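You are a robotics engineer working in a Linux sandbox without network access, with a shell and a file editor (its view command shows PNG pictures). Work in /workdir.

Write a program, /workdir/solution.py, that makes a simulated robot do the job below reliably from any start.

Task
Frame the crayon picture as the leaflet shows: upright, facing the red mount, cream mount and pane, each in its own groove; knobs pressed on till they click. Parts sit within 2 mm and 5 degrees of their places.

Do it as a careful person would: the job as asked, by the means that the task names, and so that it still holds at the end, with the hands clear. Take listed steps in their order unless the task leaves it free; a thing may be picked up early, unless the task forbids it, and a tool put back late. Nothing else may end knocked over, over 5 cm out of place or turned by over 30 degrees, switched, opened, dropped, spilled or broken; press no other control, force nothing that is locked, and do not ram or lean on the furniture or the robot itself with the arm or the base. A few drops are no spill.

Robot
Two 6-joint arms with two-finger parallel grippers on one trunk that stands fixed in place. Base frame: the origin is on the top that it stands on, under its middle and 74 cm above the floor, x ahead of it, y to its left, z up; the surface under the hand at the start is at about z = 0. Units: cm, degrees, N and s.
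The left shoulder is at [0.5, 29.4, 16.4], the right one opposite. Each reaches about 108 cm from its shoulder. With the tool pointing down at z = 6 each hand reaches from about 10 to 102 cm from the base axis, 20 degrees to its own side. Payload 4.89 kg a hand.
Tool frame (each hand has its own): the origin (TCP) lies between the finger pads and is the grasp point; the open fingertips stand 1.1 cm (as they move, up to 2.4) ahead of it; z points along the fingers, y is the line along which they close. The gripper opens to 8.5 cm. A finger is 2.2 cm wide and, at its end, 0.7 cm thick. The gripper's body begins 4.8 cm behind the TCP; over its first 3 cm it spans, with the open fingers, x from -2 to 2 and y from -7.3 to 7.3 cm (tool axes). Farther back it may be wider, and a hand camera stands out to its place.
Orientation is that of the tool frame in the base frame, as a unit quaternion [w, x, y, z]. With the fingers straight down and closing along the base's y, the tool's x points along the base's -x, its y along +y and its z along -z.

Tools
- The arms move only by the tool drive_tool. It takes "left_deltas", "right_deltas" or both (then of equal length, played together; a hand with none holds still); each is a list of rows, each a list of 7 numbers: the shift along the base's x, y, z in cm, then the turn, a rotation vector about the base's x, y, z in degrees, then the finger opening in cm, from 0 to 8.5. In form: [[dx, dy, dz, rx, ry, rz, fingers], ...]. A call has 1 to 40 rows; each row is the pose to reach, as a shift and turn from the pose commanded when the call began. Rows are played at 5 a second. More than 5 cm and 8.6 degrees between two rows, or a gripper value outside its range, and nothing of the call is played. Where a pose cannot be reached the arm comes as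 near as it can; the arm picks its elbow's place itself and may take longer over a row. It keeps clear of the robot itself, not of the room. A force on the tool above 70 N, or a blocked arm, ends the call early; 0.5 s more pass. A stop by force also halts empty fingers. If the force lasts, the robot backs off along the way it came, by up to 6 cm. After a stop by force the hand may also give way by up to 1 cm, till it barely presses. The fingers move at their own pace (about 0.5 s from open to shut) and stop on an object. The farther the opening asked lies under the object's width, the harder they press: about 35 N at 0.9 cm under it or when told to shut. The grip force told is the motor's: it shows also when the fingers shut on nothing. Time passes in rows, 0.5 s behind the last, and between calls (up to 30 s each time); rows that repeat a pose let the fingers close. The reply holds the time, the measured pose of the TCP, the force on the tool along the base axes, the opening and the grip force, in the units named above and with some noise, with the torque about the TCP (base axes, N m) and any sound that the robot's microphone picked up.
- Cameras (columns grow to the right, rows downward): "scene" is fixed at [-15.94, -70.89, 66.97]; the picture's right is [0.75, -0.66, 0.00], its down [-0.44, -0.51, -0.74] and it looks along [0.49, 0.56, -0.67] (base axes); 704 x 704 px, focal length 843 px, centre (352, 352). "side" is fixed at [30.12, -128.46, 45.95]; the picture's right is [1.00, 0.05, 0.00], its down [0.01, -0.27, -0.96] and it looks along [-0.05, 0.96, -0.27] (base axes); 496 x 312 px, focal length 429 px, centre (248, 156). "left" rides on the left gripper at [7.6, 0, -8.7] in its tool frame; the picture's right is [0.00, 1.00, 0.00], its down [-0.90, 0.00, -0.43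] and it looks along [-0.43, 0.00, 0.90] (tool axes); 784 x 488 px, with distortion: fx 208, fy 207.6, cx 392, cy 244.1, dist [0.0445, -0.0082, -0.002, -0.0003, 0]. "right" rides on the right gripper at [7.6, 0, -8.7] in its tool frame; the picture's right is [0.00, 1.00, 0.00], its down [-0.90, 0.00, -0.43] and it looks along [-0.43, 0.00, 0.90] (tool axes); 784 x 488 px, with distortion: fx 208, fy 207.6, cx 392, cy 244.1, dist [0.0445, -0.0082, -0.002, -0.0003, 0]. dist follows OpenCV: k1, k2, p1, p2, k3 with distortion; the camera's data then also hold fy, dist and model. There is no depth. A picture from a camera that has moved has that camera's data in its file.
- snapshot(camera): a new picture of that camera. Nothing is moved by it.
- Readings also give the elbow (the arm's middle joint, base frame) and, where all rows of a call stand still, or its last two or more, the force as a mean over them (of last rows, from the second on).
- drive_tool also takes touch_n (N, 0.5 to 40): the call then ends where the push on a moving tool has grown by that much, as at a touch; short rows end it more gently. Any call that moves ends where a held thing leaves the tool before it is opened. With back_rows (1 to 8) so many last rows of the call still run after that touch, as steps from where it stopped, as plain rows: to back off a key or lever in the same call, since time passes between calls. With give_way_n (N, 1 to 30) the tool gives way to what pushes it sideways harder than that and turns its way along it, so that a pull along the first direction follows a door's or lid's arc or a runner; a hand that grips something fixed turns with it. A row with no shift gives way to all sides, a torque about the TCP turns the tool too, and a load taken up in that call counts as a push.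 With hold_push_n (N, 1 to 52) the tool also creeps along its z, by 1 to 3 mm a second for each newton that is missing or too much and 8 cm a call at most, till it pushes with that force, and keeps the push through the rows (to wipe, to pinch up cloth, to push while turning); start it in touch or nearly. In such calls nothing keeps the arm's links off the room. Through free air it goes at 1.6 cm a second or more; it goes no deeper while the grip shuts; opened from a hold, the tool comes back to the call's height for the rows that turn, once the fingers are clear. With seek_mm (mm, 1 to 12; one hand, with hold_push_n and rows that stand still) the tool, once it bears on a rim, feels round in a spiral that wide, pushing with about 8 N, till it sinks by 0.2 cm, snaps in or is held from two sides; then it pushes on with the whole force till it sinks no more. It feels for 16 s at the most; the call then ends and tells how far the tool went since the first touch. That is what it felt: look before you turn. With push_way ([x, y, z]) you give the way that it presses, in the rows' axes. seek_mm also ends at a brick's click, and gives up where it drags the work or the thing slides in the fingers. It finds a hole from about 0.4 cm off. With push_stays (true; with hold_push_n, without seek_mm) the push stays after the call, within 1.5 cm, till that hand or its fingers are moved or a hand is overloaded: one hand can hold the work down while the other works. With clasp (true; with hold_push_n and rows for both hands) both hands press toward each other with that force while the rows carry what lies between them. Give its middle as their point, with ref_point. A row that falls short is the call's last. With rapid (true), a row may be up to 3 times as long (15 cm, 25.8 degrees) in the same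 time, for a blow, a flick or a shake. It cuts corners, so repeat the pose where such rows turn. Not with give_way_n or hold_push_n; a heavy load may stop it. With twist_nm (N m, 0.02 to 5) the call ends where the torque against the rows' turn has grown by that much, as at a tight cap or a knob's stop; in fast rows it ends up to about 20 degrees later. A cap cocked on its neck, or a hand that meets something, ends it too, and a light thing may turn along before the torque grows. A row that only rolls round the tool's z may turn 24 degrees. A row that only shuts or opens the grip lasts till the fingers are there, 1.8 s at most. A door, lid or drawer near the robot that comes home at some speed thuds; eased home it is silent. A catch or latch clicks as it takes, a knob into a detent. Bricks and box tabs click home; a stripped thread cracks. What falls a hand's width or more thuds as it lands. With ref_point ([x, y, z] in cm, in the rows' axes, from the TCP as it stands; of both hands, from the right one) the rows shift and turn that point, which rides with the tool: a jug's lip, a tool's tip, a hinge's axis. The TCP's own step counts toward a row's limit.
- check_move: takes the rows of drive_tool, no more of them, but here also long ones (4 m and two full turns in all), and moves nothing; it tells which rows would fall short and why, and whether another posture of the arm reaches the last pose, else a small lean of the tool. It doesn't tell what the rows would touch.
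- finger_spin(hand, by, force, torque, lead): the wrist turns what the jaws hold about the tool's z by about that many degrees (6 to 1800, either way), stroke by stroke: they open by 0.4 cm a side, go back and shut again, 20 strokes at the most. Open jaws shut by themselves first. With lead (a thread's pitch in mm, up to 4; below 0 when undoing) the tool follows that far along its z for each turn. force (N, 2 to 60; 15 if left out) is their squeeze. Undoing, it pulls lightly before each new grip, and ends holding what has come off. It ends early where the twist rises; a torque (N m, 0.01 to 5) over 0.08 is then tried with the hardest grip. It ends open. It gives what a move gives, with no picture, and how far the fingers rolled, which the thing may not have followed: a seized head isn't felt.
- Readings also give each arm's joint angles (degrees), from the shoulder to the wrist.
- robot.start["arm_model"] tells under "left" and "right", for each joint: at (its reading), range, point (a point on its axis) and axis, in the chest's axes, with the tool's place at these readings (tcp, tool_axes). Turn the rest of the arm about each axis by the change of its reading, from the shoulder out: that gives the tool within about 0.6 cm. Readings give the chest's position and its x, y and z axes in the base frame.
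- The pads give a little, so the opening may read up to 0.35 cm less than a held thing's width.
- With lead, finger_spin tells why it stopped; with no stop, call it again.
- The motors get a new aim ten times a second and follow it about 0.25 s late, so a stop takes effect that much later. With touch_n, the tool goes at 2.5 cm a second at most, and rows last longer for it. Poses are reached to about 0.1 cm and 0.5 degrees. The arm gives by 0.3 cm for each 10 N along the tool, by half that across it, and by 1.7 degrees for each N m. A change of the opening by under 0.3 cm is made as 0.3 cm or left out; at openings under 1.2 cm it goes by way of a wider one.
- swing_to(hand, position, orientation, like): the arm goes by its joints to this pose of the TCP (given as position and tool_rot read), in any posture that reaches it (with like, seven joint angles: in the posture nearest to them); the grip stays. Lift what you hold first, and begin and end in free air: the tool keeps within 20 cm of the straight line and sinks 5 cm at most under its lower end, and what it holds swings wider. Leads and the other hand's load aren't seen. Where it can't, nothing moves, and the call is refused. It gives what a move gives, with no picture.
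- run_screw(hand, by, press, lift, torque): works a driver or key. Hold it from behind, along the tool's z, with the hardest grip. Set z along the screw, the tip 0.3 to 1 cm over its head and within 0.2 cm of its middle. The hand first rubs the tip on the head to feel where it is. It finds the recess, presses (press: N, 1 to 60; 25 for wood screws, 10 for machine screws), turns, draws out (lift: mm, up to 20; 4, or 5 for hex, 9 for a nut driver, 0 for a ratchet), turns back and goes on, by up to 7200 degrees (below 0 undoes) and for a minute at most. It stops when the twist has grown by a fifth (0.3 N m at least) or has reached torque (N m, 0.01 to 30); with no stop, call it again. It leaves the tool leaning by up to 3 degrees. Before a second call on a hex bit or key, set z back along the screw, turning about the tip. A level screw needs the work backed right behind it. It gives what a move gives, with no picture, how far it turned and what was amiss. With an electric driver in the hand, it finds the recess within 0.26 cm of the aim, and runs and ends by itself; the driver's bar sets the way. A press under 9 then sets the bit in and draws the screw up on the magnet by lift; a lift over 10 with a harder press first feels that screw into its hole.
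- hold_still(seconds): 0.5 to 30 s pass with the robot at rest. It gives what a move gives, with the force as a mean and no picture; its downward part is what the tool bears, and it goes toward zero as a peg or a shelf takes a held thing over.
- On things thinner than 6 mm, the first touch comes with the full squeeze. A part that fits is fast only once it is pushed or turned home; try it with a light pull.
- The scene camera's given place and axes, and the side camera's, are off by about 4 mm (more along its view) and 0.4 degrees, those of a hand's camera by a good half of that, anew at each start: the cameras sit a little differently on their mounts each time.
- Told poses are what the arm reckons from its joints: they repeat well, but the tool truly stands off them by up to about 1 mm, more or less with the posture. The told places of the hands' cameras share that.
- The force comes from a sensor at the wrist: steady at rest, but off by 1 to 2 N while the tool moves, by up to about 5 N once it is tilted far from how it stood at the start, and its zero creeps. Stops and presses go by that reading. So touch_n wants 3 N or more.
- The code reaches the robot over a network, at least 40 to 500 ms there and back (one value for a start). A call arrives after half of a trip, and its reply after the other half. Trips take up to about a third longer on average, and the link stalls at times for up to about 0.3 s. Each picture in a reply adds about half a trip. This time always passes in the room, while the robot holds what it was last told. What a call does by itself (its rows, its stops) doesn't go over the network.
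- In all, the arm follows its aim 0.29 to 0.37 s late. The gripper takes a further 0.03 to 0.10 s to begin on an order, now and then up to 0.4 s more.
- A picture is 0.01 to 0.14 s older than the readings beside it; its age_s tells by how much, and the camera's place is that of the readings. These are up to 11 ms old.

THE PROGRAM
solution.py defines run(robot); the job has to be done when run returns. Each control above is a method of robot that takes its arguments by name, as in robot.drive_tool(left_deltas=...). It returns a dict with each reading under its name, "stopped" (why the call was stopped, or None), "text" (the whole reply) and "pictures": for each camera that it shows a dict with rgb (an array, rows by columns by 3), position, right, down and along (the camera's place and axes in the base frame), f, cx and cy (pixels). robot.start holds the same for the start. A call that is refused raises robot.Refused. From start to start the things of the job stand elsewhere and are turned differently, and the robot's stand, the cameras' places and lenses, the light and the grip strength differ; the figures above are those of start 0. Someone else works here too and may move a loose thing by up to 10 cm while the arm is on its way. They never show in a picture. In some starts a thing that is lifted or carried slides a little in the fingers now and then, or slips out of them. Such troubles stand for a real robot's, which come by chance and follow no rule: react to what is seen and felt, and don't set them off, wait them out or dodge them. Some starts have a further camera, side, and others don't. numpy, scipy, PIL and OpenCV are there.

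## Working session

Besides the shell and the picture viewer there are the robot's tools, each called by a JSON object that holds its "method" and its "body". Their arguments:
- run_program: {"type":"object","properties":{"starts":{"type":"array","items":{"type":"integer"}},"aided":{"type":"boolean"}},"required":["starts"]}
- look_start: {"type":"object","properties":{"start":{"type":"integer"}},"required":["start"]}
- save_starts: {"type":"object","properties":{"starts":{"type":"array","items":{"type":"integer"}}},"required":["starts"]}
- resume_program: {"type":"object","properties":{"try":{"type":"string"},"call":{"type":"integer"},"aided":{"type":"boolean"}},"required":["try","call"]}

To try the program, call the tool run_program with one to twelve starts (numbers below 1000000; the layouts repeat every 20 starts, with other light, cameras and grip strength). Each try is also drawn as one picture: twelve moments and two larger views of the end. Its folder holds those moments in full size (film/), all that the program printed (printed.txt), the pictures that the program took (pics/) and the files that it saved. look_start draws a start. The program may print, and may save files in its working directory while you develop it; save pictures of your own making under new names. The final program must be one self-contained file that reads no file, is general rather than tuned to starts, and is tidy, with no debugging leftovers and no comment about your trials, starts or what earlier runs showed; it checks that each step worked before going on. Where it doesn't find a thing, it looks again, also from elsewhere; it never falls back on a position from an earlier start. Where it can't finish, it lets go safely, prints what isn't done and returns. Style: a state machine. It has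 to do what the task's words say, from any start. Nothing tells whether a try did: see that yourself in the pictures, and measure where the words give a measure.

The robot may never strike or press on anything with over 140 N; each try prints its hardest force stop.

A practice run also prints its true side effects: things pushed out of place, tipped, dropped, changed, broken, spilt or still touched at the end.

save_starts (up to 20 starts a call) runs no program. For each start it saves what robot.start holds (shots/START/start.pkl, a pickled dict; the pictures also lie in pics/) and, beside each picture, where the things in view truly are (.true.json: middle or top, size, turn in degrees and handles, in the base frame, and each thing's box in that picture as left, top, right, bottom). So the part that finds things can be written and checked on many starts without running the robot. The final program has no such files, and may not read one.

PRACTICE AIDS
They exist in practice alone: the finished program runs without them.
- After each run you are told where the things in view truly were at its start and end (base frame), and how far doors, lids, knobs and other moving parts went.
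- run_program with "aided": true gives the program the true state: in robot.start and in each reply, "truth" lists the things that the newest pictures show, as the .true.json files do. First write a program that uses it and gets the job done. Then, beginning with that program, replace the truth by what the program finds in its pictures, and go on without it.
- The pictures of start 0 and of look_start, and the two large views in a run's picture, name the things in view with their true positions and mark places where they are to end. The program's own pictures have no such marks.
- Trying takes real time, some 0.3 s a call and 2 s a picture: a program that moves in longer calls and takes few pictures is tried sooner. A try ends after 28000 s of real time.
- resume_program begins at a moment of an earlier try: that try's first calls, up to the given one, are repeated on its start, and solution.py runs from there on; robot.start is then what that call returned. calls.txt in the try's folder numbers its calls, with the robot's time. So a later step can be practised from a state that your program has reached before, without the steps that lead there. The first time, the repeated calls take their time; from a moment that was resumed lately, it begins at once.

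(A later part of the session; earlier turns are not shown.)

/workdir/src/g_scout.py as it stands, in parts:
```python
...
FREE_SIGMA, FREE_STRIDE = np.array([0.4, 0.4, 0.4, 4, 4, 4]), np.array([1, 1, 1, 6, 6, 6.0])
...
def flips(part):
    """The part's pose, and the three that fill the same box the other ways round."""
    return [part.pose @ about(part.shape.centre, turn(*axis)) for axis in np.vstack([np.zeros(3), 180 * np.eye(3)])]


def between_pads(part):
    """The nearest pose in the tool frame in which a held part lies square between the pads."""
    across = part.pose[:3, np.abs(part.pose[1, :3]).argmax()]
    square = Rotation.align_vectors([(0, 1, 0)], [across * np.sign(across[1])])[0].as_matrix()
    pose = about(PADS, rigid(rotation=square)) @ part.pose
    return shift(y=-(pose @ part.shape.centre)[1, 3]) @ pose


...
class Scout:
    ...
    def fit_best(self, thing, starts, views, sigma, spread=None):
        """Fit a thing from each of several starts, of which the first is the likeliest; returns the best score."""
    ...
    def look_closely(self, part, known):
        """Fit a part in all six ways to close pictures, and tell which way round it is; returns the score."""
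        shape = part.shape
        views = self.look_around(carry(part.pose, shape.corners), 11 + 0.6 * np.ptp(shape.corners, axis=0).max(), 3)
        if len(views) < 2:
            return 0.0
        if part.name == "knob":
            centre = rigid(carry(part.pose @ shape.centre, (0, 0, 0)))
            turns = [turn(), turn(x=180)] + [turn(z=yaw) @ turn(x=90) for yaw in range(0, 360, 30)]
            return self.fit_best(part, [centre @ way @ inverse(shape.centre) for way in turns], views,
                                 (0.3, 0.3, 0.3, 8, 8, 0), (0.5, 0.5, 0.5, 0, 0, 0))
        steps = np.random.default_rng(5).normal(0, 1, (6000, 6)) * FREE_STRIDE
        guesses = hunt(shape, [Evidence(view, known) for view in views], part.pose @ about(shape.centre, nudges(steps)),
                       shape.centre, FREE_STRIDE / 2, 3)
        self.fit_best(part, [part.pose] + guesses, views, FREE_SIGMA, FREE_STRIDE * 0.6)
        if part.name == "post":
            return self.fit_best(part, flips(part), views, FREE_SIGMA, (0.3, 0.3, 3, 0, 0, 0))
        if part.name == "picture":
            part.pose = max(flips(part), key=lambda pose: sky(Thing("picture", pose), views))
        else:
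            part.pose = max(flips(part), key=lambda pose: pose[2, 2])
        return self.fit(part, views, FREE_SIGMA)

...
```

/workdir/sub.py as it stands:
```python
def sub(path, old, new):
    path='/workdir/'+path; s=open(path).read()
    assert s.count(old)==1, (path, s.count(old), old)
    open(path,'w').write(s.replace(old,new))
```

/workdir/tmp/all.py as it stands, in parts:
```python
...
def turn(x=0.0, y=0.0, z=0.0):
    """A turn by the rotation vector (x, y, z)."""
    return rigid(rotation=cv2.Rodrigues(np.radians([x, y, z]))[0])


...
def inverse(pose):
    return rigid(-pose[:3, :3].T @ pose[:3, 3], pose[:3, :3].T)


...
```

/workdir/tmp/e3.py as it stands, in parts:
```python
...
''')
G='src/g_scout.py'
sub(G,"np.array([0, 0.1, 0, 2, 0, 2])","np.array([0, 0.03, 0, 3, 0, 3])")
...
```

```bash
cd /workdir && sed -n 1,270p src/i_job.py
```

```text
# --------------------------------------------------------------------------
# The job
# --------------------------------------------------------------------------

FOOT_SIGMA, FOOT_SPREAD = (0.3, 0.3, 0.08, 0.05, 0.05, 0.7), (0.7, 0.7, 0, 0, 0, 2)
SEATED_SIGMA = (0.05, 0.05, 0.03, 0.15, 0.15, 0.5)
CRADLED = {"post": ((0.2, 0.2, 0.05, 0.3, 0.3, 2), (0.5, 0.5, 0, 0, 0, 5)),
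           "rail": ((0.3, 0.2, 0.05, 0, 0.1, 1), (0.8, 0.5, 0, 0, 0, 3)),
           "knob": ((0.3, 0.3, 0.03, 0, 0, 0), (0.8, 0.8, 0, 0, 0, 0)),
           **dict.fromkeys(SHEETS, ((0.1, 0.1, 0.03, 2, 0, 0.7), (0, 0.3, 0, 4, 0, 1.5)))}
SHOWINGS = [(x, y, z, yaw) for z in (36, 42) for x, y in ((38, 6), (32, 12), (44, 10)) for yaw in (90, -90, 45)]
PROUD = {"knob": (0.4, 0.4, 1.5, 20, 20, 1), "rail": (0.4, 0.4, 2.1, 8, 6, 2)}  # on the pegs, but not home
DITHERS = ((0, 0, 0), (0, 0, 0), (0, 0.1, 0), (0, -0.1, 0), (0, 0, 0.6), (0, 0, -0.6), (0.1, 0, 0), (-0.1, 0, 0))
EMPTY = 0.07  # the widest that fingers read when they are shut on nothing
MOST_ATTEMPTS = 14

State = Enum("State", "SURVEY CALIBRATE IDENTIFY PLAN APPROACH GRASP CARRY ALIGN INSERT RELEASE PRESS VERIFY "
                      "RECOVER SEARCH EXAMINE SET_DOWN HAND_OVER SLIDE SCOOP UNLOAD INSPECT RETIRE DONE")
ENDING = (State.UNLOAD, State.INSPECT, State.RETIRE, State.DONE)


class Job:
    """The state machine: each state is a method that returns the next state."""

    def __init__(self, robot):
        self.rig = Rig(robot)
        self.scout = Scout(self.rig)
        self.frame = self.planner = self.part = self.hand = self.move = self.origin = self.trouble = None
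        self.spin, self.aside, self.width, self.clicks, self.attempts, self.misses = 0, 0.0, 0.0, 0, 0, 0
        self.ready, self.faults = False, []

    def run(self):
        state = State.SURVEY
        while state is not State.DONE:
            try:
                state = getattr(self, state.name.lower())()
            except (Trouble, self.rig.robot.Refused) as trouble:
                print(f"{state.name.lower()}: {trouble}")
                self.trouble, self.attempts = trouble, self.attempts + 1
                if state in ENDING:
                    self.faults.append(str(trouble))
                state = State(state.value + 1) if state in ENDING else State.RECOVER
            if self.attempts >= MOST_ATTEMPTS and state not in ENDING:
                state = State.UNLOAD
        self.faults += [f"the {name} is not put in" for name in ORDER[len(self.frame.parts) if self.frame else 0:]]
        print("Not done: " + "; ".join(self.faults) if self.faults else "The picture is framed.")

    # The part in hand

    def handling(self):
        return HANDLING[self.part.name]

    def seat(self):
        return self.frame.foot.pose @ self.frame.seat(self.spin)

    def tool_over_seat(self, height, off=(0, 0, 0)):
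        """The tool's pose that has the held part at a height over its seat, or off that by x, y and a turn."""
        return self.seat() @ flat(*off[:2], height, off[2]) @ inverse(self.part.pose)

    def height(self):
        return self.rig.tool(self.hand)[2, 3] - self.tool_over_seat(0)[2, 3]

    def shut_on(self, hand, width):
        """Shut the fingers on something of that width, and open them again if they find anything else."""
        rig, opening = self.rig, self.rig.grips[hand]
        rig.set_grip(hand, max(width + 0.5, 1.2))
        rig.set_grip(hand, 0)
        if not self.holds(hand, width):
            rig.set_grip(hand, opening)
            rig.back_off(hand, 4, touch_n=15)
            raise Trouble(f"the fingers did not get the {self.part.name}")

    def take(self, pose, width):
        """Take the part, which is at a pose in the room."""
        self.origin, pose = pose, inverse(self.rig.tool(self.hand)) @ pose
        self.shut_on(self.hand, width)
        self.part.pose, self.part.parent, self.width = pose, self.hand, width
        self.part.pose = between_pads(self.part)

    def holds(self, hand, width):
        return max(width - 0.45, EMPTY) < self.rig.opening(hand) < width + 0.25

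    def check_hold(self):
        if not self.holds(self.hand, self.width):
            raise Trouble(f"the {self.part.name} has slipped from the fingers")

    def let_go(self, opening):
        self.part.pose, self.part.parent = self.part.world(self.rig.tools()), None
        self.rig.set_grip(self.hand, opening)

    def lift_clear(self):
        """Lift the held part straight up till it is free of everything."""
        rig, hand = self.rig, self.hand
        load = place_spheres(self.part.world(rig.tools()), self.part.shape.spheres())
        load = with_sag(load, rig.posture(hand).pads)
        height = next((h for h in np.arange(2, 18, 0.5) if rig.room(load + (0, 0, h, 0)) > 0), 18)
        if rig.lift(hand, 2.0, 0.4, touch_n=15) or rig.lift(hand, height - 2):
            raise Trouble(f"the {self.part.name} did not come along")
        self.check_hold()

    def both_views(self):
        views = [self.rig.look(hand) for hand in (self.hand, OTHER[self.hand])]
        views[1].offset.expect(2 * POSTURE_ERROR)
        return views

    # Finding everything

    def survey(self):
        self.scout.survey()
        self.frame = Frame(self.rig.things[0])
        self.planner = Planner(self.rig, self.frame)
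        return State.CALIBRATE

    def calibrate(self):
        for hand in HANDS[::-1]:
            self.scout.calibrate(hand, self.frame.foot)
        return State.IDENTIFY

    def identify(self):
        self.rig.park("right")
        self.scout.name_sheets([thing for thing in self.rig.things if thing.name in SHEETS])
        self.ready, self.attempts = True, 0
        return State.PLAN

    # Taking a part

    def plan(self):
        """Choose the next part, and how to get hold of it."""
        name = self.frame.wanted()
        if name is None:
            return State.INSPECT
        parts = [thing for thing in self.rig.things if thing.name == name and thing not in self.frame.parts]
        parts = [part for part in parts if part.parent is None] or parts
        self.part, self.clicks = parts[0], self.rig.clicks
        if move := self.planner.pick(parts):
            self.move, self.hand, self.part = move, move.hand, move.part
            return State.APPROACH
        if name in SHEETS and (move := self.planner.scoop(self.part, self.part.world())):
            self.move, self.hand = move, move.hand
            return State.SCOOP
        if name in SHEETS and (move := self.planner.slide(self.part)):
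            self.move, self.hand = move, move[0]
            return State.SLIDE
        raise Trouble(f"there is no clear grasp for the {name}")

    def approach(self):
        """Come down around the part, looking at it on the way."""
        rig, hand, part, grasp = self.rig, self.hand, self.part, self.move.grasp
        seats = [self.frame.foot.pose @ self.frame.seat(spin) for spin in self.handling().spins[:2]]
        rig.park(OTHER[hand], [rig.posture(hand, pose @ grasp.pose) for pose in [part.world()] + seats])
        backs = [shift(z=-back) for back in np.arange(3, 14, 0.5)]
        back = next((back for back in backs if rig.clearance(hand, part.world() @ grasp.pose @ back, self.move.opening) > 0.6),
                    backs[-1])
        rig.reach(hand, [part.world() @ grasp.pose @ back], self.move.opening)
        views = [rig.look(hand)]
        sigma, spread = CRADLED[part.name] if part.parent else (telling(part, FREE_SIGMA / 4), None)
        if part.parent:
            self.scout.track(part.parent, views, 0.5 * LEVEL + TURNED, LEVEL + 2 * TURNED, least=0.55)
        self.scout.track(part, views, sigma, spread, least=0.3)
        rig.straight(hand, part.world() @ grasp.pose @ back)
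        touched = rig.straight(hand, part.world() @ grasp.pose, 0.5, touch_n=5)
        if touched and not within(rig.tool(hand), part.world() @ grasp.pose, 0.4, 3):
            raise Trouble(f"the fingers met something at the {part.name}")
        if touched:
            rig.back_off(hand, 0.15)
            return State.GRASP
        views[0].offset.expect(POSTURE_ERROR / 3)
        views.append(rig.look(hand))
        part.expect(sigma)
        refine([part], views, rig.things)
        if support(part, views, rig.things) < 0.25:
            raise Lost(part)
        rig.settle(hand, part.world() @ grasp.pose)
        return State.GRASP

    def grasp(self):
        known = self.part.parent or self.part.name != "picture"
        self.take(self.part.world(), self.move.grasp.width)
        self.lift_clear()
        return State.CARRY if self.move.direct and known else State.EXAMINE

    # Putting it in

    def carry(self):
        """Bring the part over its seat, and the other hand's camera beside it."""
        rig, hand, handling = self.rig, self.hand, self.handling()
        fitting = self.planner.fitting(hand, self.part, Grasp(inverse(self.part.pose), self.width, 0))
        if not fitting:
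            self.attempts += 1
            return State.HAND_OVER if handling is SHEET else State.SET_DOWN
        self.spin = fitting[1]
        asides = both_ways(0, handling.aside)[::-1]
        self.aside = asides[rig.reach(hand, [self.tool_over_seat(handling.hover, (0, y, 0)) for y in asides])]
        self.check_hold()
        tools = [self.tool_over_seat(height) for height in np.linspace(0, handling.hover + 3, 4)] + [rig.tool(hand)]
        postures = [rig.posture(hand, tool, self.width + 2.4) for tool in tools]
        self.scout.glance(OTHER[hand])
        points = {"post": grid(0, 0, (1.6, 10)), "rail": grid((-10.6, 10.6), 0, (0, 5)),
                  "knob": grid(0, 0, (0, 5))}.get(self.part.name, grid((-9, 9), 0, (12, 20)))
        ways = grid((-0.8, 0.8), (-0.6, 0.6), 0.6) if handling is KNOB else grid(0, (-1, 1), 0.7)
        keep_off = np.vstack([rig.others(OTHER[hand])] + [np.vstack([p.spheres, p.pads]) for p in postures])
        points, ways = carry(self.seat(), points), ways @ self.seat()[:3, :3].T
        vantages = (pose for far in (20, 27, 36) for pose in rig.vantages(OTHER[hand], points, ways, far, keep_off))
        if not rig.travel_to_any(OTHER[hand], vantages):
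            rig.park(OTHER[hand], postures)
        return State.ALIGN

    def measure(self):
        """Fit the frame and the held part to a picture of each camera."""
        foot, views = self.frame.foot, self.both_views()
        self.scout.track(foot, views, FOOT_SIGMA, FOOT_SPREAD)
        self.scout.track_held(self.part, views)
        near = [thing for thing in self.frame.parts if thing.name not in SHEETS]
        for thing in near:
            thing.expect(SEATED_SIGMA)
        refine([foot, self.part] + near, views, self.rig.things)
        for thing in near[:2]:
            if support(thing, views, self.rig.things, unseen=1) < 0.4:
                raise Lost(thing)

    def align(self):
        """Steer the part onto the line of its seat, and down that line to just short of its opening."""
        rig, hand, part, handling = self.rig, self.hand, self.part, self.handling()
        for _ in range(4):
            self.check_hold()
            self.measure()
            goal = self.tool_over_seat(handling.hover, (0, self.aside, 0))
            if within(rig.tool(hand) @ part.pose, goal @ part.pose, 0.4, 1.2):
                break
            if not self.planner.fitting(hand, part, Grasp(inverse(part.pose), self.width, 0)):
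                return State.CARRY
            if rig.straight(hand, goal, 0.5, touch_n=6):
                raise Trouble(f"the {part.name} touched something over its seat")
        dither = DITHERS[self.misses % len(DITHERS)]
        if self.aside and rig.straight(hand, self.tool_over_seat(handling.hover, dither), 0.5, touch_n=4):
            raise Trouble(f"the {part.name} touched something over its seat")
        rig.settle(hand, self.tool_over_seat(handling.hover, dither), part.pose[:3, 3])
        if rig.lower(hand, self.height() - handling.entry - 0.4, 0.25, 3):
            raise Trouble(f"the {part.name} touched something on its way down")
        rig.settle(hand, self.tool_over_seat(handling.entry + 0.4, dither), part.pose[:3, 3])
        return State.INSERT

    def meets_no_rim(self):
        """Feel the way into the opening in short steps, with less force than turns the part in the fingers."""
        rig, hand = self.rig, self.hand
        free = rig.resting_force(hand)
        for depth in (0.05, 0.2, 0.35, 0.5):
            touched = rig.lower(hand, self.height() - self.handling().entry + depth, 0.08, 4)
            if touched or rig.resting_force(hand)[2] - free[2] > 2.0:
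                return False
        return True

    def insert(self):
        rig, hand, handling = self.rig, self.hand, self.handling()
        self.misses += 1
        if handling is RAIL and not self.meets_no_rim():
            rig.lift(hand, handling.hover - self.height(), 0.4)
            self.attempts += 1
            return State.CARRY
        lowest = self.planner.release_height(self.tool_over_seat(0), self.width, self.part)
        lowest = handling.slack if lowest is None else lowest
        touched = rig.lower(hand, self.height() - handling.entry + 0.8, 0.08, handling.push)
        self.check_hold()
        if touched and handling is not SHEET and self.height() > handling.caught:
            rig.drive(hand, [rig.tool(hand)] * 3, hold_push_n=handling.push, seek_mm=3, push_way=[0, 0, -1])
            touched = False
        if not touched and self.height() > lowest + 0.6:
            touched = rig.lower(hand, self.height() - lowest - 0.3, 0.3, handling.push)
```

```bash
cd /workdir && sed -n 271,520p src/i_job.py
```

```text
        if not touched:
            rig.lower(hand, self.height() - (lowest or -0.3 - 0.045 * handling.push), 0.08, handling.push)
        self.check_hold()
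        if self.height() > handling.caught:
            raise Trouble(f"the {self.part.name} did not go in")
        return State.RELEASE

    def release(self):
        rig, hand, part = self.rig, self.hand, self.part
        if self.height() > 1:
            self.scout.track(self.frame.foot, [rig.look(OTHER[hand])], FOOT_SIGMA, None)
        self.let_go(self.width + RELEASE_OPENING)
        top = carry(part.pose, part.shape.corners)[:, 2].max()
        part.pose, part.parent = self.frame.seat(self.spin), self.frame.foot
        rig.lift(hand, top - rig.posture(hand).pads[:, 2].min() + 3)
        return State.PRESS if part.name == "knob" else State.VERIFY

    def press(self):
        """Press a knob on till it clicks, or a sticking rail down at both ends."""
        if self.part.name == "rail":
            for x in (-6.8, 6.8, -6.8):
                self.press_at((x, 0, RAIL_TOP + 2), (15, 25))
        else:
            self.press_at((0, 0, KNOB_TOP), (32, 42, 50))
        return State.VERIFY

    def clicked(self):
        return self.part.name == "knob" and self.rig.clicks > self.clicks

    def press_at(self, point, forces):
        """Press down with the shut fingertips under a point of the part, harder each time, till it clicks."""
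        rig, hand, part = self.rig, self.hand, self.part
        over, yaw = carry(part.world(), point) + 3 * UP, split_pose(rig.tool(hand))[5]
        goals = [hand_pose(over, yaw + spin, lean) @ shift(z=-fingertip(0))
                 for lean in both_ways(0, 6, 12) for spin in both_ways(*range(0, 181, 30))]
        rig.reach(hand, (goal for goal in goals if self.planner.spare(hand, [goal, shift(z=-3) @ goal], 0, part) >= 0), 0)
        if not rig.lower(hand, over[2] - carry(part.world(), part.shape.corners)[:, 2].max() + 0.8, 0.2, 5):
            raise Lost(part)
        for force in forces:
            rig.drive(hand, [rig.tool(hand)] * 7, hold_push_n=force, push_way=[0, 0, -1])
            if self.clicked():
                break
        rig.lift(hand, 6)

    def verify(self):
        """A knob that has clicked is home; any other part has to be seen in its place."""
        if self.clicked():
            return self.accept()
        part, views = self.part, self.both_views()
        self.scout.track(self.frame.foot, views, FOOT_SIGMA, FOOT_SPREAD)
        self.scout.track_seated(part, views)
        if not self.frame.fits(part):
            raise Trouble(f"the {part.name} is not in its place")
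        return self.accept()

    def accept(self):
        part, foot = self.part, self.frame.foot
        part.pose, part.parent, part.pivot = inverse(foot.pose) @ part.world(), foot, np.eye(4)
        self.frame.parts.append(part)
        self.part, self.origin, self.attempts, self.misses = None, None, 0, 0
        return State.PLAN

    # After trouble

    def free_hands(self):
        """Draw the empty hands up out of the work."""
        rig = self.rig
        for hand in HANDS:
            if not rig.load(hand) and rig.tool(hand)[2, 3] < 30 and rig.room(rig.posture(hand).pads) < 2.5:
                rig.back_off(hand, 4, touch_n=15)
                rig.lift(hand, 6, 0.5, touch_n=15)

    def recover(self):
        """Get the hands free of the work, and see whether one of them still has the part."""
        rig, part = self.rig, self.part
        held = part and part.parent in HANDS
        if held:
            rig.set_grip(self.hand, 0)
            self.width = rig.opening(self.hand)
            held = self.width > EMPTY and not rig.lift(self.hand, 1.5, 0.3, touch_n=20)
            if held:
                self.lift_clear()
            else:
                self.let_go(self.width + RELEASE_OPENING)
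        self.free_hands()
        if not self.ready:
            return State.SURVEY
        if held and isinstance(self.trouble, Lost) and self.trouble.thing is not part:
            self.scout.relocate(self.scout.overview())
        if held and self.attempts % 5 == 4 and part.name not in SHEETS:
            return State.SET_DOWN
        return State.EXAMINE if held else State.SEARCH

    def search(self):
        """Look over the whole table again, and for the part that is due."""
        frame, part = self.frame, self.part
        views = self.scout.overview()
        self.scout.relocate(views)
        if part is None:
            return State.PLAN
        if self.clicked():
            part.pose, part.parent = frame.seat(0), frame.foot
            return self.accept()
        seats = [frame.foot.pose @ frame.seat(spin) for spin in self.handling().spins[:2]]
        self.scout.find(part, views, seats + [part.world() if self.origin is None else self.origin])
        if frame.fits(part) and part.name != "knob":
            return self.accept()
        if part.name in PROUD and np.all(np.abs(frame.misfit(part)) < PROUD[part.name]):
            part.pose, part.parent = frame.seat(0), frame.foot
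            self.hand = "left" if part.world()[1, 3] > 0 else "right"
            self.rig.park(OTHER[self.hand])
            return State.PRESS
        return State.PLAN

    def examine(self):
        """Hold the part up to the other hand's camera, to see how it sits in the fingers."""
        rig, hand, part = self.rig, self.hand, self.part
        rig.park(OTHER[hand])
        goals = [hand_pose((x, SIDE[hand] * y, z), SIDE[hand] * yaw) for x, y, z, yaw in SHOWINGS]
        rig.reach(hand, goals[self.attempts % 3:])
        tool, views = rig.tool(hand), [rig.look(hand)]
        points = np.vstack([carry(tool @ part.pose, part.shape.corners), tool[:3, 3]])
        for side in (1, -1):
            views += self.scout.look_at(OTHER[hand], points, [side * tool[:3, 1] - (0, 0.5 * SIDE[hand], 0)], 20)
        self.check_hold()
        self.scout.track_held(part, views, wide=True)
        if part.name == "picture":
            part.pose = max(flips(part), key=lambda pose: sky(Thing("picture", pose, hand), views))
        elif part.name in SHEETS + ("rail",):
            part.pose = min(flips(part), key=lambda pose: pose[2, 2])
        return State.CARRY

    def set_down(self):
        """Put the part on the table as upright as it goes, to take it anew."""
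        rig, hand = self.rig, self.hand
        rig.park(OTHER[hand])
        goals = itertools.islice(self.planner.restings(hand, self.part, self.width), 20)
        rig.reach(hand, (shift(z=4) @ goal for goal in goals))
        rig.lower(hand, 6, 0.15, 4)
        self.let_go(self.width + 1.0)
        rig.back_off(hand, 6)
        self.attempts += 1
        return State.SEARCH

    def hand_over(self):
        """Give a sheet to the other hand, which takes it by its top edge."""
        rig, giver, taker, part = self.rig, self.hand, OTHER[self.hand], self.part
        for giving, grasp in itertools.islice(self.planner.meetings(giver, part), 6):
            rig.park(taker, [rig.posture(giver, giving)])
            if rig.travel(giver, giving) and rig.travel(taker, giving @ part.pose @ grasp.pose @ shift(z=-9), 2.6):
                break
        else:
            raise Trouble(f"the hands cannot meet for the {part.name}")
        self.check_hold()
        views = self.both_views()
        self.scout.track_held(part, views)
        pose = views[1].tool(giver) @ part.pose
        goal = pose @ grasp.pose @ inverse(views[1].offset.pose)
        if rig.straight(taker, goal @ shift(z=-5)) or rig.straight(taker, goal, 0.5, touch_n=4):
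            rig.back_off(taker, 6)
            raise Trouble(f"the {taker} hand met the {part.name} too soon")
        self.shut_on(taker, grasp.width)
        rig.set_grip(giver, 2.6)
        self.hand, part.parent, part.pose = taker, taker, inverse(grasp.pose)
        rig.back_off(giver, 8)
        rig.park(giver)
        return State.CARRY

    def slide(self):
        """Slide a flat sheet under the fingertips till it stands out over an edge."""
        rig, (hand, press, way) = self.rig, self.move
        rig.park(OTHER[hand], [rig.posture(hand, press)])
        rig.reach(hand, [shift(z=rise) @ press for rise in (2, 6, 12)], SLIDE_OPENING)
        if not rig.straight(hand, shift(z=-0.6) @ press, 0.2, touch_n=4) or not within(rig.tool(hand), press, 0.5, 3):
            raise Lost(self.part)
        shares = np.r_[np.zeros(4), np.linspace(0, 1, int(np.linalg.norm(way) / 0.4) + 2)]
        stopped = rig.drive(hand, [shift(*way * share) @ rig.tool(hand) for share in shares], hold_push_n=5)
        self.part.pose = shift(*(rig.tool(hand) - press)[:2, 3]) @ self.part.world()
        self.part.parent, self.attempts = None, self.attempts + 1
        rig.lift(hand, 8)
        if stopped:
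            raise Trouble(f"the {self.part.name} did not slide")
        return State.SEARCH

    def scoop(self):
        """Slip a finger under the sheet's edge, raise it till it stands steep, and take it."""
        rig, hand, scoop = self.rig, self.hand, self.move
        rig.park(OTHER[hand], [rig.posture(hand, scoop.entry())])
        rig.reach(hand, [scoop.entry(back) for back in (4, 6, 9)], SCOOP_OPENING)
        rig.straight(hand, scoop.entry(3.5))
        touched = rig.straight(hand, scoop.entry(), 0.3, touch_n=4)
        if touched and not within(rig.tool(hand), scoop.entry(), 0.4, 3):
            raise Trouble(f"the fingers met something at the {self.part.name}")
        angles, tools = zip(*scoop.arc(30))
        if rig.drive(hand, tools) or rig.straight(hand, scoop.tool(angles[-1], 0, 3.0), 0.4, touch_n=4):
            raise Trouble(f"the {self.part.name} did not rise")
        rig.straight(hand, scoop.tool(angles[-1], 0, 3.0, SCOOP_OPENING / 2 - 0.1))
        self.take(scoop.hinged(angles[-1]) @ inverse(scoop.edge) @ self.part.world(), 0.2)
        self.lift_clear()
        return State.EXAMINE

    # The end

    def unload(self):
        """Give up: put down what a hand still has."""
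        if self.part and self.part.parent in HANDS:
            try:
                self.lift_clear()
                self.set_down()
            finally:
                if self.part.parent in HANDS:
                    self.rig.lower(self.hand, 45, 0.4, 4)
                    self.let_go(self.width + RELEASE_OPENING)
        return State.INSPECT

    def inspect(self):
        """Look at the frame from several sides, and note what is not in its place."""
        frame, scout = self.frame, self.scout
        self.free_hands()
        if not (frame and frame.parts):
            return State.RETIRE
        if self.rig.clicks < sum(part.name == "knob" for part in frame.parts):
            self.faults.append("no click was heard from a knob")
        for hand in HANDS:
            self.rig.park(hand)
        views = scout.look_around(carry(frame.foot.pose, grid((-11, 11), 0, (2, 18.5))), 22, 3)
        scout.track(frame.foot, views, FOOT_SIGMA, FOOT_SPREAD)
        for index, part in enumerate(frame.parts):
            part.pivot = part.shape.centre
            if scout.fit(part, views, telling(part, SEAT_SIGMA)) < 0.3 or not frame.fits(part, index):
                self.faults.append(f"the {part.name} is not seen in its place")
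        return State.RETIRE

    def retire(self):
        for hand in HANDS:
            self.rig.park(hand)
        return State.DONE


def run(robot):
    Job(robot).run()
```

```bash
cd /workdir && cat tmp/replay.py && cat devsrc/log.py && cat devsrc/drop.py && cat sm.sh lg.sh
```

```text
"""replay recorded searches: ./py tmp/replay.py run [calls...]"""
exec(open('/workdir/dev.py').read())
import sys,time,ast
def searches(run):
    d=glob.glob('/workdir/runs/*'+run)[-1]; out=[]; cur=None
    for l in open(d+'/log.txt'):
        m=re.search(r'== (\w+) (.*?) ?(left|right)? call (\d+)',l)
        if m:
            cur=None
            if m[1]=='SEARCH' and m[2].strip(): cur=dict(call=int(m[4]),name=m[2].strip(),groups=[],truth=None); out.append(cur)
        elif cur:
            m=re.search(r'fit#\d+ ([a-z ]+) (\[[\d, ]+\])',l)
            if m:
                g=ast.literal_eval(m[2])
                if g not in cur['groups']: cur['groups'].append(g)
            if 'FOUND' in l: cur['truth']=l[l.index('[(['):].strip() if '[([' in l else ''; cur['was']=re.sub(' +',' ',l[l.index('FOUND'):l.index('[([') if '[([' in l else None])
    return out
def setup(run,s,R):
    job=load_job(run,s['call'],'search')
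    for k,v in vars(Job(job.rig.robot)).items(): vars(job).setdefault(k,v)
    job.trouble=None
    def V(ids):
        vs=[R.view(i) for i in ids]
        for v in vs: v.mount=job.rig.mounts[v.hand]; v.offset.expect(POSTURE_ERROR)
        return vs
    G=s['groups']; queue=[G[0],G[1][len(G[0]):]]+G[2:]
    job.scout.overview=lambda:V(queue.pop(0))
    job.scout.look_around=lambda *a:V(queue.pop(0) if len(queue)>1 else queue[0])
    return job,V
if __name__=='__main__':
    run=sys.argv[1]; R=Run(run); calls=[int(a) for a in sys.argv[2:]]
    for s in searches(run):
        if calls and s['call'] not in calls or len(s['groups'])<3: continue
        job,V=setup(run,s,R); p=job.part; t0=time.time(); job.rig.park=lambda *a:None
        try: st=job.search().name
        except Trouble as e: st=str(e)
        W=p.world({h:np.eye(4) for h in HANDS})
        print(run,s['call'],p.name,st,(W@p.shape.centre)[:3,3].round(1),'z',W[:3,2].round(2),'y',W[:3,1].round(2),'score %.2f'%job.scout.fit(p,V(s['groups'][-1]),FREE_SIGMA/4),'%.0fs'%(time.time()-t0),s['truth'],flush=True)
import pickle, time as _time, copy as _copy, traceback as _tb
np.set_printoptions(precision=2,suppress=True,linewidth=200)
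_L=open('log.txt','w'); _VIEWS=[]; _FITS=[]; _JOB=[None]
def _log(*a):
    t=_JOB[0].rig.reading['time_s'] if _JOB[0] else 0
    print('%6.1f'%t,*a,file=_L,flush=True)
def _six(p): return np.r_[p[:3,3],rotvec(p[:3,:3])]
def _wrap(cls,name,after=None,before=None):
    f=getattr(cls,name)
    def g(self,*a,**k):
        b=before(self,*a,**k) if before else None
        r=f(self,*a,**k)
        if after: after(self,r,b,*a,**k)
        return r
    setattr(cls,name,g)
import io as _io
_STATES=[]
class _P(pickle.Pickler):
    def persistent_id(s,o):
        if isinstance(o,type) and globals().get(o.__name__) is o and o is not Rotation: return ('c',o.__name__)
        if isinstance(o,Shape): return ('s',[k for k,v in SHAPES.items() if v is o][0])
        if type(o).__name__=='_Count': return ('r',0)
def _dump(job):
    r,t=job.rig.reading,job.trouble; job.rig.reading={k:v for k,v in r.items() if k not in('pictures','truth')}; job.trouble=None
    b=_io.BytesIO(); _P(b).dump(job); job.rig.reading,job.trouble=r,t; return b.getvalue()
def _load(data,robot):
    class U(pickle.Unpickler):
        def persistent_load(s,p): return globals()[p[1]] if p[0]=='c' else SHAPES[p[1]] if p[0]=='s' else robot
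    return U(_io.BytesIO(data)).load()
def _state(name):
    f=getattr(Job,name)
    def g(self):
        _STATES.append((_N[0],name,_dump(self)))
        _log('==',name.upper(),self.part.name if self.part else '',self.hand or '','call',_N[0],'cpu %.0f'%_time.process_time())
        try: return f(self)
        except Trouble as e: _log('!! TROUBLE',e); raise
    setattr(Job,name,g)
for _s in State:
    if _s.name!='DONE': _state(_s.name.lower())
def _truth(rig,p):
    w={'red mount':'red','cream mount':'cream','picture':'crayon'}.get(p.name,p.name)
    return [(t['centre'],t['yaw'],t['tilt']) for t in _TRUTH.values() if w in t['name']]
_TRUTH={}
def _looked(self,v,b,hand):
    v.id=len(_VIEWS); v.call=_N[0]
    _VIEWS.append(({'png':cv2.imencode('.png',v.rgb.astype(np.uint8))[1],'f':v.focal[0],'fy':v.focal[1],'cx':v.centre[0]+.5,'cy':v.centre[1]+.5,'dist':v.dist},hand,v.tools,v.openings))
_wrap(Rig,'look',_looked)
def _snap(views,things,fitted):
    al=list(things)+[t for t in fitted if t not in things]
    for t in list(al):
        if isinstance(t.parent,Thing) and t.parent not in al: al.append(t.parent)
    return dict(views=[(v.id,v.offset.pose.copy(),v.mount.pose.copy()) for v in views],
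        things=[(t.name,t.pose.copy(),al.index(t.parent) if isinstance(t.parent,Thing) else t.parent,t.pivot.copy()) for t in al],fitted=[al.index(t) for t in fitted])
_refine=refine; _QUIET=[False]
def refine(fitted,views,things,*a,**k):
    before=[t.pose.copy() for t in fitted]
    r=_refine(fitted,views,things,*a,**k)
    if things and not _QUIET[0]:
        _FITS.append(_snap(views,things,fitted))
        if len(fitted)>1: _log('  joint#%d'%(len(_FITS)-1),[v.id for v in views],' | '.join('%s %.2f %s'%(t.name,s,gap(b@t.pivot,t.pose@t.pivot)) for t,s,b in zip(fitted,r,before)),'off',_six(views[-1].offset.pose))
    return r
def _fitted(self,r,b,thing,views,*a,**k):
    if self.rig.things: _log('  fit#%d'%(len(_FITS)-1),thing.name,[v.id for v in views],'%.2f'%r,'moved',gap(b@thing.pivot,thing.pose@thing.pivot))
_wrap(Scout,'fit',_fitted,lambda self,t,*a,**k:t.pose.copy())
def _drove(self,r,b,hand,poses,grip=None,**o):
    tx=self.reading['text']; snd=[l for l in tx.split('\n') if 'sound' in l.lower() or 'microph' in l.lower() or 'heard' in l.lower()]
    if o or r or snd or len(poses)==3 and grip is not None:
        j=_JOB[0]; h='rel %s'%gap(j.tool_over_seat(0)@j.part.pose,self.tool(hand)@j.part.pose) if j.part is not None and j.part.parent==hand else 'miss %s'%gap(poses[-1],self.tool(hand))
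        _log('  drive',hand,o,h,'F',np.array(self.reading[hand+'_ft_force']),'open %.2f'%self.opening(hand),'STOP '+str(r)[:90] if r else '',snd or '')
_wrap(Rig,'drive',_drove)
_wrap(Rig,'resting_force',lambda s,r,b,h:_log('  rest',r))
_wrap(Job,'plan',lambda s,r,b:s.part and _log('  plan',s.hand,s.part.name,*(('grasp',split_pose(s.move.grasp.pose),'open',s.move.opening,'direct',s.move.direct) if r is State.APPROACH else ('entry',split_pose(s.move.entry()),'dip %.0f'%s.move.dip,s.move.reach,s.move.length) if r is State.SCOOP else (s.move[-1],))))
_wrap(Scout,'find',lambda s,r,b,p,*a:_log('  FOUND',p.name,(p.world()@p.shape.centre)[:3,3],'z axis',p.world()[:3,2],'y axis',p.world()[:3,1],_truth(s.rig,p)))
_wrap(Frame,'fits',lambda s,r,b,p,*a:_log('  misfit',p.name,s.misfit(p,*a)))
_wrap(Scout,'calibrate',lambda s,r,b,h,f:_log('  mount',h,gap(CAMERA_MOUNT,s.rig.mounts[h].pose),'foot',_six(f.pose)))
_wrap(Scout,'survey',lambda s,r,b:_log('  found',[(t.name,_six(t.pose)[[0,1,5]].round(1).tolist()) for t in s.rig.things[:4]]))
_wrap(Scout,'name_sheets',lambda s,r,b,sh:_log('  sheets',[(t.name,_six(t.pose)[[0,1,5]].round(1).tolist()) for t in sh]))
_N=[0]
class _Count:
    def __init__(s,r): s.r=r; s.start=r.start; s.Refused=r.Refused; s.T=open('texts.txt','w')
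    def __getattr__(s,n):
        f=getattr(s.r,n)
        def g(**k):
            _N[0]+=1; o=f(**k)
            if o.get('truth'):
                for nm in {t['name'] for t in o['truth']}:
                    for i,t in enumerate([t for t in o['truth'] if t['name']==nm]): _TRUTH[nm,i]=t
            if n!='snapshot': print(_N[0],n,{a:b for a,b in k.items() if 'deltas' not in a},o['text'],file=s.T,flush=True)
            return o
        return g
RESUME=None
def run(robot):
    robot=_Count(robot)
    if RESUME:
        import base64
        _N[0]=RESUME[0]; job=_load(base64.b64decode(RESUME[2]),robot)
        for k,v in vars(Job(robot)).items(): vars(job).setdefault(k,v)
        job.rig.reading=robot.start; first=[getattr(State,RESUME[1].upper())]; sv=Job.survey
        Job.survey=lambda s: first.pop() if first else sv(s)
    else: job=Job(robot)
    _JOB[0]=job
    try: job.run()
    except Exception: _log(_tb.format_exc()); raise
    finally:
        pickle.dump((_VIEWS,_FITS),open('fits.pkl','wb')); pickle.dump(_STATES,open('states.pkl','wb'))
        print('mounted',len(job.frame.parts) if job.frame else 0,'clicks',job.rig.clicks)
DROP_PARTS=()   # indices of parts to drop once, at a random fraction of the carry
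_drive0=Rig.drive; _CARRYING=[False]; _DROPPED=set(); FRACTION=None
_carry0=Job.carry
def _carry(self):
    _CARRYING[0]=True
    try: return _carry0(self)
    finally: _CARRYING[0]=False
Job.carry=_carry
def _dropping(self,hand,poses,grip=None,**o):
    j=_JOB[0]; k=len(j.frame.parts) if j.frame else -1
    if _CARRYING[0] and k in DROP_PARTS and k not in _DROPPED and self.load(hand) and len(poses)>6:
        _DROPPED.add(k)
        f=FRACTION or np.random.default_rng(int(abs(j.frame.foot.pose[0,3])*1000)+k).uniform(0,1)
        d=np.r_[0,np.cumsum([np.linalg.norm((a-b)[:2,3])+0.25 for a,b in zip(poses,poses[1:])])]
        n=int(np.clip(np.searchsorted(d,f*d[-1]),2,len(poses)-1))
        if n>30: _drive0(self,hand,poses[:n-8]); poses=poses[n-8:]; n=8
        rows=self.rows(hand,poses[:n+2],self.tool(hand))
        for r in rows[n-1:]: r[6]=j.width+1.5
        self.reading=self.robot.drive_tool(**{hand+'_deltas':rows})
        _log('  INDUCED DROP',j.part.name,'%.2f'%f,(poses[n-1]@j.part.pose)[:3,3])
        return 'dropped'
    return _drive0(self,hand,poses,grip,**o)
Rig.drive=_dropping
#!/bin/bash
# summary of troubles and recoveries
for r in "$@"; do echo "#### $r"; d=$(ls -d /workdir/runs/*$r | tail -1)
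grep -E "INDUCED|TROUBLE|FOUND|== (SET_DOWN|HAND_OVER|SLIDE|SCOOP|PRY|EXAMINE|UNLOAD|PRESS rail)|direct False|Traceback|Error" $d/log.txt | sed 's/  */ /g; s/\[ /[/g; s/-0\. /0 /g; s/ 0\. / 0 /g' | cut -c1-${W:-200}; done
#!/bin/bash
# usage: lg.sh run [from-regex] [to-regex]
d=$(ls -d /workdir/runs/*$1 | tail -1)
sed -n "/${2:-SURVEY}/,/${3:-NOTHING}/p" $d/log.txt | grep -v "drive.*{} miss" | sed 's/  */ /g; s/\[ /[/g; s/-0\. /0 /g; s/0\. /0 /g; s/STOP stopped in row/STOP/; s/ hand): the force on the tool changed by as much as was asked.*/) touch/' | cut -c1-${W:-190}
```

```bash
cd /workdir && cat dev.py && cat devsrc/x2.py
```

```text
import pickle,glob,json,os
src=''.join(open(f).read() for f in sorted(glob.glob('/workdir/src/*.py')))
open('/workdir/tmp/all.py','w').write(src)
exec(compile(src,'/workdir/tmp/all.py','exec'))
np.set_printoptions(precision=3,suppress=True,linewidth=200)
def camT(c):
    M=np.c_[c['right'],c['down'],c['along']]
    return rigid(c['position'],Rotation.from_matrix(M).as_matrix())
def qT(p,q): return rigid(p,Rotation.from_quat([q[1],q[2],q[3],q[0]]).as_matrix())
def overlay(view,fitted,things=(),scale=2,crop=None,width=1.5):
    im=cv2.resize(view.rgb[...,::-1].astype(np.uint8),None,fx=scale,fy=scale,interpolation=cv2.INTER_CUBIC)
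    pts=[]
    for th in fitted:
        t=Trace(view,th,things,6)
        if not len(t.points): continue
        a,w=t.match(width)
        for o,n,ww in zip(t.origin,t.normal,w):
            p=(o+0.5)*scale-0.5; d=np.array([n[1],-n[0]])*scale*0.8
            cv2.line(im,tuple(((p-d)*16).astype(int).tolist()),tuple(((p+d)*16).astype(int).tolist()),(0,255,0) if ww>0.4 else (0,0,255),1,cv2.LINE_AA,4)
        pts.append(t.origin)
    if crop=='auto' and pts:
        P=np.vstack(pts); lo=np.maximum(P.min(0)-15,0).astype(int); hi=(P.max(0)+15).astype(int); crop=(*lo,*hi)
    if crop is not None and crop!='auto': im=im[int(crop[1]*scale):int(crop[3]*scale),int(crop[0]*scale):int(crop[2]*scale)]
    return im
def tile(ims,cols,out='/workdir/tmp/a.png',size=None):
    if size:
        ims=[cv2.resize(i,None,fx=min(size[0]/i.shape[1],size[1]/i.shape[0]),fy=min(size[0]/i.shape[1],size[1]/i.shape[0]),interpolation=cv2.INTER_AREA) for i in ims]
    H=max(i.shape[0] for i in ims);W=max(i.shape[1] for i in ims)
    ims=[cv2.copyMakeBorder(i,0,H-i.shape[0],0,W-i.shape[1],0) for i in ims]
    while len(ims)%cols: ims.append(np.zeros_like(ims[0]))
    cv2.imwrite(out,np.vstack([np.hstack(ims[r:r+cols]) for r in range(0,len(ims),cols)]))
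def fitdims(make,x0,things_of,views,iters=6,width=1.0,others=()):
    """joint fit of shape dimensions (numeric) and poses"""
    x=np.array(x0,float)
    for it in range(iters):
        sh=make(x)
        for t in things_of: t.shape=sh
        refine(things_of,views,list(things_of)+list(others),(width,))
        unk=list(things_of)+[v.offset for v in views]+list({id(v.mount):v.mount for v in views}.values())
        unk=[u for u in unk if u.sigma.any()]
        sig=np.concatenate([u.sigma for u in unk]); free=sig>0
        J=[];A=[];W=[]
        for v in views:
            for th in things_of:
                th.shape=sh
                t=Trace(v,th,list(things_of)+list(others),6)
                if not len(t.points): continue
                eye=inverse(v.seen(th))[:3,3]
                E=sh.edges(eye); e=E[t.edge]; al=np.linalg.norm(t.points-e[:,0],axis=1)/np.linalg.norm(e[:,1]-e[:,0],axis=1)
                cols=[]
                for k in range(len(x)):
                    x2=x.copy();x2[k]+=1e-5;E2=make(x2).edges(eye)
                    if len(E2)!=len(E): cols.append(np.zeros(len(al)));continue
                    e2=E2[t.edge];p2=e2[:,0]+(e2[:,1]-e2[:,0])*al[:,None]
                    c=np.sum((v.pixels(carry(v.seen(th),p2))-t.origin)*t.normal,1)*1e5
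                    cols.append(np.where(np.abs(c)<500,c,0))
                a,w=t.match(width)
                J.append(np.c_[t.slopes(unk)[:,free],np.array(cols).T]);A.append(a);W.append(w*t.weight/0.49)
        J=np.vstack(J);A=np.concatenate(A);W=np.concatenate(W)
        off=np.r_[np.concatenate([gap(u.guess,u.pose) for u in unk])[free],np.zeros(len(x))]
        pr=np.r_[sig[free]**-2,np.full(len(x),10.)]
        N=J.T@(J*W[:,None])+np.diag(pr); st=np.linalg.solve(N,J.T@(W*A)-off*pr)
        x+=st[-len(x):]; s=np.zeros(len(sig)); s[free]=st[:-len(x)]
        for u,o in zip(unk,s.reshape(-1,6)): u.pose=u.pose@nudge(o)
    print('dims',x,'sd',np.sqrt(np.diag(np.linalg.inv(N)))[-len(x):],'rms',np.sqrt(np.average(A**2,weights=W)))
    return x
def truth_things(T):
    out=[]
    for t in T:
        n,c,y=t['name'],t['centre'],t['yaw']; z=t['foot_top_z'][0]
        if 'foot' in n: out.append(Thing('foot',flat(c[0],c[1],0,y)))
        elif 'post' in n: out.append(Thing('post',flat(c[0],c[1],z,y)))
        elif 'rail' in n: out.append(Thing('rail',flat(c[0],c[1],z,y)))
        elif 'knob' in n: out.append(Thing('knob',flat(c[0],c[1],z,y)))
        elif 'board' in n: out.append(Thing('board',flat(c[0],c[1],0,y)))
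        elif 'leaflet' in n: out.append(Thing('leaflet',flat(c[0],c[1],0,y+90)@shift(-9.65)))
        else:
            k='red mount' if 'red' in n else 'cream mount' if 'cream' in n else 'pane' if 'pane' in n else 'picture'
            out.append(Thing(k,flat(*c,y)@turn(x=-t['tilt'])@shift(z=-6.04)))
    return out
def load_start(i):
    s=pickle.load(open(f'/workdir/shots/{i}/start.pkl','rb')); T={}
    for f in sorted(glob.glob(f'/workdir/shots/{i}/pics/*.true.json')):
        for t in json.load(open(f))['things']: T[(t['name'],tuple(t['centre']))]=t
    tools={h:qT(s[h+'_position'],s[h+'_tool_rot']) for h in HANDS}
    V={h:View(s['pictures'][h],h,tools,{h:8.5 for h in HANDS},Unknown(CAMERA_MOUNT)) for h in HANDS}
    return s,truth_things(T.values()),V
def load_views(d):
    out,truth=pickle.load(open(d+'/views.pkl','rb'))
    m={h:Unknown(CAMERA_MOUNT) for h in HANDS}
    n=int(d.split('start')[-1])%20
    return [View(p,h,t,o,m[h]) for p,h,t,o in out],load_start(n)[1]

class Run:
    def __init__(s,d):
        s.d=d if '/' in d else glob.glob('/workdir/runs/*'+d)[-1]
        s.V,s.F=pickle.load(open(s.d+'/fits.pkl','rb'))
    def view(s,i,off=None,mount=CAMERA_MOUNT):
        p,h,t,o=s.V[i]; p=dict(p); p['rgb']=cv2.imdecode(p['png'],1)
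        v=View(p,h,t,o,Unknown(mount)); v.id=i
        if off is not None: v.offset=Unknown(off)
        return v
    def fit(s,k):
        f=s.F[k]; V=[s.view(*v) for v in f['views']]
        T=[Thing(n,p) for n,p,_,_ in f['things']]
        for t,(_,_,par,piv) in zip(T,f['things']): t.parent=T[par] if isinstance(par,int) else par; t.pivot=piv
        return V,T,[T[i] for i in f['fitted']]
    def show(s,ks,scale=2,crop='auto',cols=2,size=(780,490)):
        ims=[]
        for k in ks:
            V,T,Fi=s.fit(k); ims+=[overlay(v,Fi,T,scale,crop) for v in V]
        tile(ims,cols,size=size)
class Fake:
    class Refused(Exception): pass
    def __init__(s,tools=None,openings=None):
        s.T=dict(tools or {'left':hand_pose((46,33,40),0),'right':hand_pose((46,-33,40),0)}); s.O=dict(openings or {'left':8.5,'right':8.5})
        s.start=s.read(); s.start['arm_model']={'left':{'point':[[6,42,0]]},'right':{'point':[[6,-42,0]]}}; s.start['chest position']=[0,0,16.4]
    def read(s):
        r={'stopped':None,'text':'','time_s':0}
        for h in HANDS:
            q=Rotation.from_matrix(s.T[h][:3,:3]).as_quat(); r[h+'_position']=list(s.T[h][:3,3]); r[h+'_tool_rot']=[q[3],*q[:3]]; r[h+'_grip_width']=s.O[h]; r[h+'_ft_force']=[0,0,0]
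        return r
    def hold_still(s,**k): return s.read()
    def drive_tool(s,**k):
        for h in HANDS:
            if h+'_deltas' in k:
                row=k[h+'_deltas'][-1]; s.T[h]=rigid(s.T[h][:3,3]+row[:3],turn(*row[3:6])[:3,:3]@s.T[h][:3,:3]); s.O[h]=row[6]
        return s.read()
import io
def load_job(run,call,state=None):
    S=pickle.load(open(glob.glob('/workdir/runs/*'+run)[-1]+'/states.pkl','rb'))
    n,st,data=[s for s in S if s[0]==call and (state is None or s[1]==state)][0]
    fake=Fake()
    class U(pickle.Unpickler):
        def persistent_load(s,p): return globals()[p[1]] if p[0]=='c' else SHAPES[p[1]] if p[0]=='s' else fake
    job=U(io.BytesIO(data)).load()
    fake.T=job.rig.tools(); fake.O={h:job.rig.opening(h) for h in HANDS}
    return job
def run(robot):
    x=X(robot); rig=x.rig; A,B='left','right'; rig.grips={A:4.0,B:0}
    def tr(cam=B,save=None):
        r=robot.snapshot(camera=cam)
        if save: cv2.imwrite('x_%02d.png'%x.n,np.asarray(r['pictures'][cam]['rgb'])[...,::-1]); x.n+=1
        return [t for t in r['truth'] if 'pane' in t['name']][0]
    rig.lift(A,3); rig.lift(B,3); L=17.05; side=1; a0=86; w=4.5; press=0.17; lb=20; fb=8
    for (th1,a1,gam,psi) in [(22,50,22,18),(30,55,22,18),(25,62,15,12),(15,50,15,12)]:
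        t=tr(); P=flat(*t['centre'],t['yaw']); d=P[:3,0]
        if abs(t['centre'][1]-30.5)>1.2:
            T=hand_pose((*(P[:2,3]-5*d[:2]),2.0+fingertip(w)),t['yaw']-90); rig.straight(A,shift(z=0.6)@T); rig.lower(A,1,0.15,4); T=rig.tool(A)
            k=31-t['centre'][1]
            rig.drive(A,[T]*3+[shift(*-d*v)@T for v in np.linspace(0,k,8)],hold_push_n=5); rig.lift(A,3)
            t=tr(); P=flat(*t['centre'],t['yaw']); d=P[:3,0]
        E=P[:3,3]-d*L/2; H=P[:3,3]+d*L/2; E[2]=H[2]=1.8
        rig.grips[A]=w; e=np.cross(UP,d)
        def at(th,beta,adv,g=0,p=-8,corner=-1.1,depth=0):
            """sheet frame: x inward, y along edge, z normal"""
            S=rigid(H,np.c_[d,e,UP])@turn(y=th)@shift(adv-L)
            T0=edge_pose(np.zeros(3),np.array([1.,0,0]),90-beta,w,side)@shift(z=depth)
            return S@shift(y=corner)@turn(z=-p)@turn(x=-g)@shift(y=-corner)@T0
        rig.straight(A,shift(z=0.7)@at(0,4,-0.5))
        TB=hand_pose(H-0.5*d+UP*(0.2+1.1*np.sin(np.radians(lb)))-d*1.1*np.cos(np.radians(lb)),t['yaw'],lb)@shift(z=-fingertip(0))
        rig.straight(B,shift(z=0.6)@TB); rig.lower(B,1.5,0.15,4); rig.lower(A,1.5,0.12,4)
        rig.drive(B,[rig.tool(B)]*4,hold_push_n=fb,push_way=[0,0,-1],push_stays=True)
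        T=rig.tool(A); tip=carry(T,(0,-side*w/2,fingertip(w)))
        H[2]=tip[2]-press
        def legs(keys):
            out=[]
            for (k0,_),(k1,n) in zip(keys,keys[1:]): out+=[at(*(np.array(k0)+(np.array(k1)-np.array(k0))*f)) for f in np.arange(1,n+1)/n]
            return out
        K=[((0,4,-0.5,0,-8,-1.1,0),0),((0,4,0.3,0,-8,-1.1,0),6),((3,7,0.55,0,-8,-1.1,0),6),((8,22,0.75,gam,-8,-1.1,0),8),((10,22,0.8,gam,psi,-1.1,0),8)]
        r=rig.drive(A,legs(K)); t0=tr(B,1); F0=rig.force(A)
        dep=2.2*np.sin(np.radians(gam))-0.15
        K=[((10,22,1.1,gam,psi,1.1,dep),0),((12,22,1.2,0,0,1.1,dep),8),((th1,th1+90-a1,1.5,0,0,1.1,dep),10)]
        r=rig.drive(A,legs(K))
        t1=tr(B,1); F1=rig.force(A); T=rig.tool(A)
        r2=rig.drive(A,[T@shift(z=v) for v in np.linspace(0.3,2.2,8)]); F2=rig.force(A)
        t2=tr(B,1)
        rig.lift(B,3)
        th=np.radians(a1); u=-d*np.cos(th)+UP*np.sin(th)
        Hn=H+1.3*d
        G=edge_pose(Hn+u*(L-2.6),d,a1,0,side)
        r3=rig.straight(A,G,0.7); rig.set_grip(A,1.2); rig.set_grip(A,0); F3=rig.force(A); o=rig.opening(A); rig.lift(A,2)
        t3=tr(B,1); c=carry(inverse(rig.tool(A)),t3['centre'])
        mv=lambda q:'%.1f'%((np.array(q['centre'])-t['centre'])@d-L/2*(1-np.sqrt(1-((q['foot_top_z'][1]-2)/L)**2)))
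        print((th1,a1,gam,psi),'walk',t0['foot_top_z'][1],mv(t0),'%.1f'%(F0@d),'rolled',t1['foot_top_z'][1],mv(t1),F1,'adv',t2['foot_top_z'][1],mv(t2),F2,'held',o,'centre in tool',c,'depth %.1f'%(2.4+L/2-c[2]),r,r2,r3)
        if o>0.1:
            rig.lift(A,-1.9); rig.set_grip(A,w)
            rig.straight(A,at(5,45,1.5,0,0,0,2),1.0); rig.straight(A,at(5,45,-2,0,0))
        rig.set_grip(A,w); rig.lift(A,3)
```

```bash
cd /workdir && cp -r src tmp/src_1730 && cat > tmp/e1.py <<'EOF'
from sub import sub
sub('src/g_scout.py','''def between_pads(part):''','''def rolls(post):
    """A post's pose rolled by quarter turns, with a face level if it lies, and either end first."""
    pose = post.pose @ post.shape.centre
    level = np.degrees(np.arctan2(pose[2, 1], pose[2, 0])) if abs(pose[2, 2]) < 0.9 else 0
    return [pose @ turn(z=level + roll) @ turn(x=end) @ inverse(post.shape.centre)
            for roll in range(0, 360, 90) for end in (0, 180)]


def between_pads(part):''')
sub('src/g_scout.py','''            return self.fit_best(part, flips(part), views, FREE_SIGMA, (0.3, 0.3, 3, 0, 0, 0))
''','''            self.fit_best(part, [part.pose] + rolls(part), views, FREE_SIGMA, (1.3, 1.3, 2, 0, 0, 0))
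            return self.fit_best(part, flips(part), views, FREE_SIGMA, (0.3, 0.3, 3, 0, 0, 0))
''')
EOF
PYTHONPATH=/workdir ./py tmp/e1.py && (./py tmp/replay.py 037_start205 > tmp/r205.txt 2>&1 &  ./py tmp/replay.py 037_start200 > tmp/r200.txt 2>&1; wait); cut -c1-260 tmp/r205.txt tmp/r200.txt
```

```text
Still running in the background as job /tmp/bash_jobs.1000/8431a4892fe5 (pid 7536).
```

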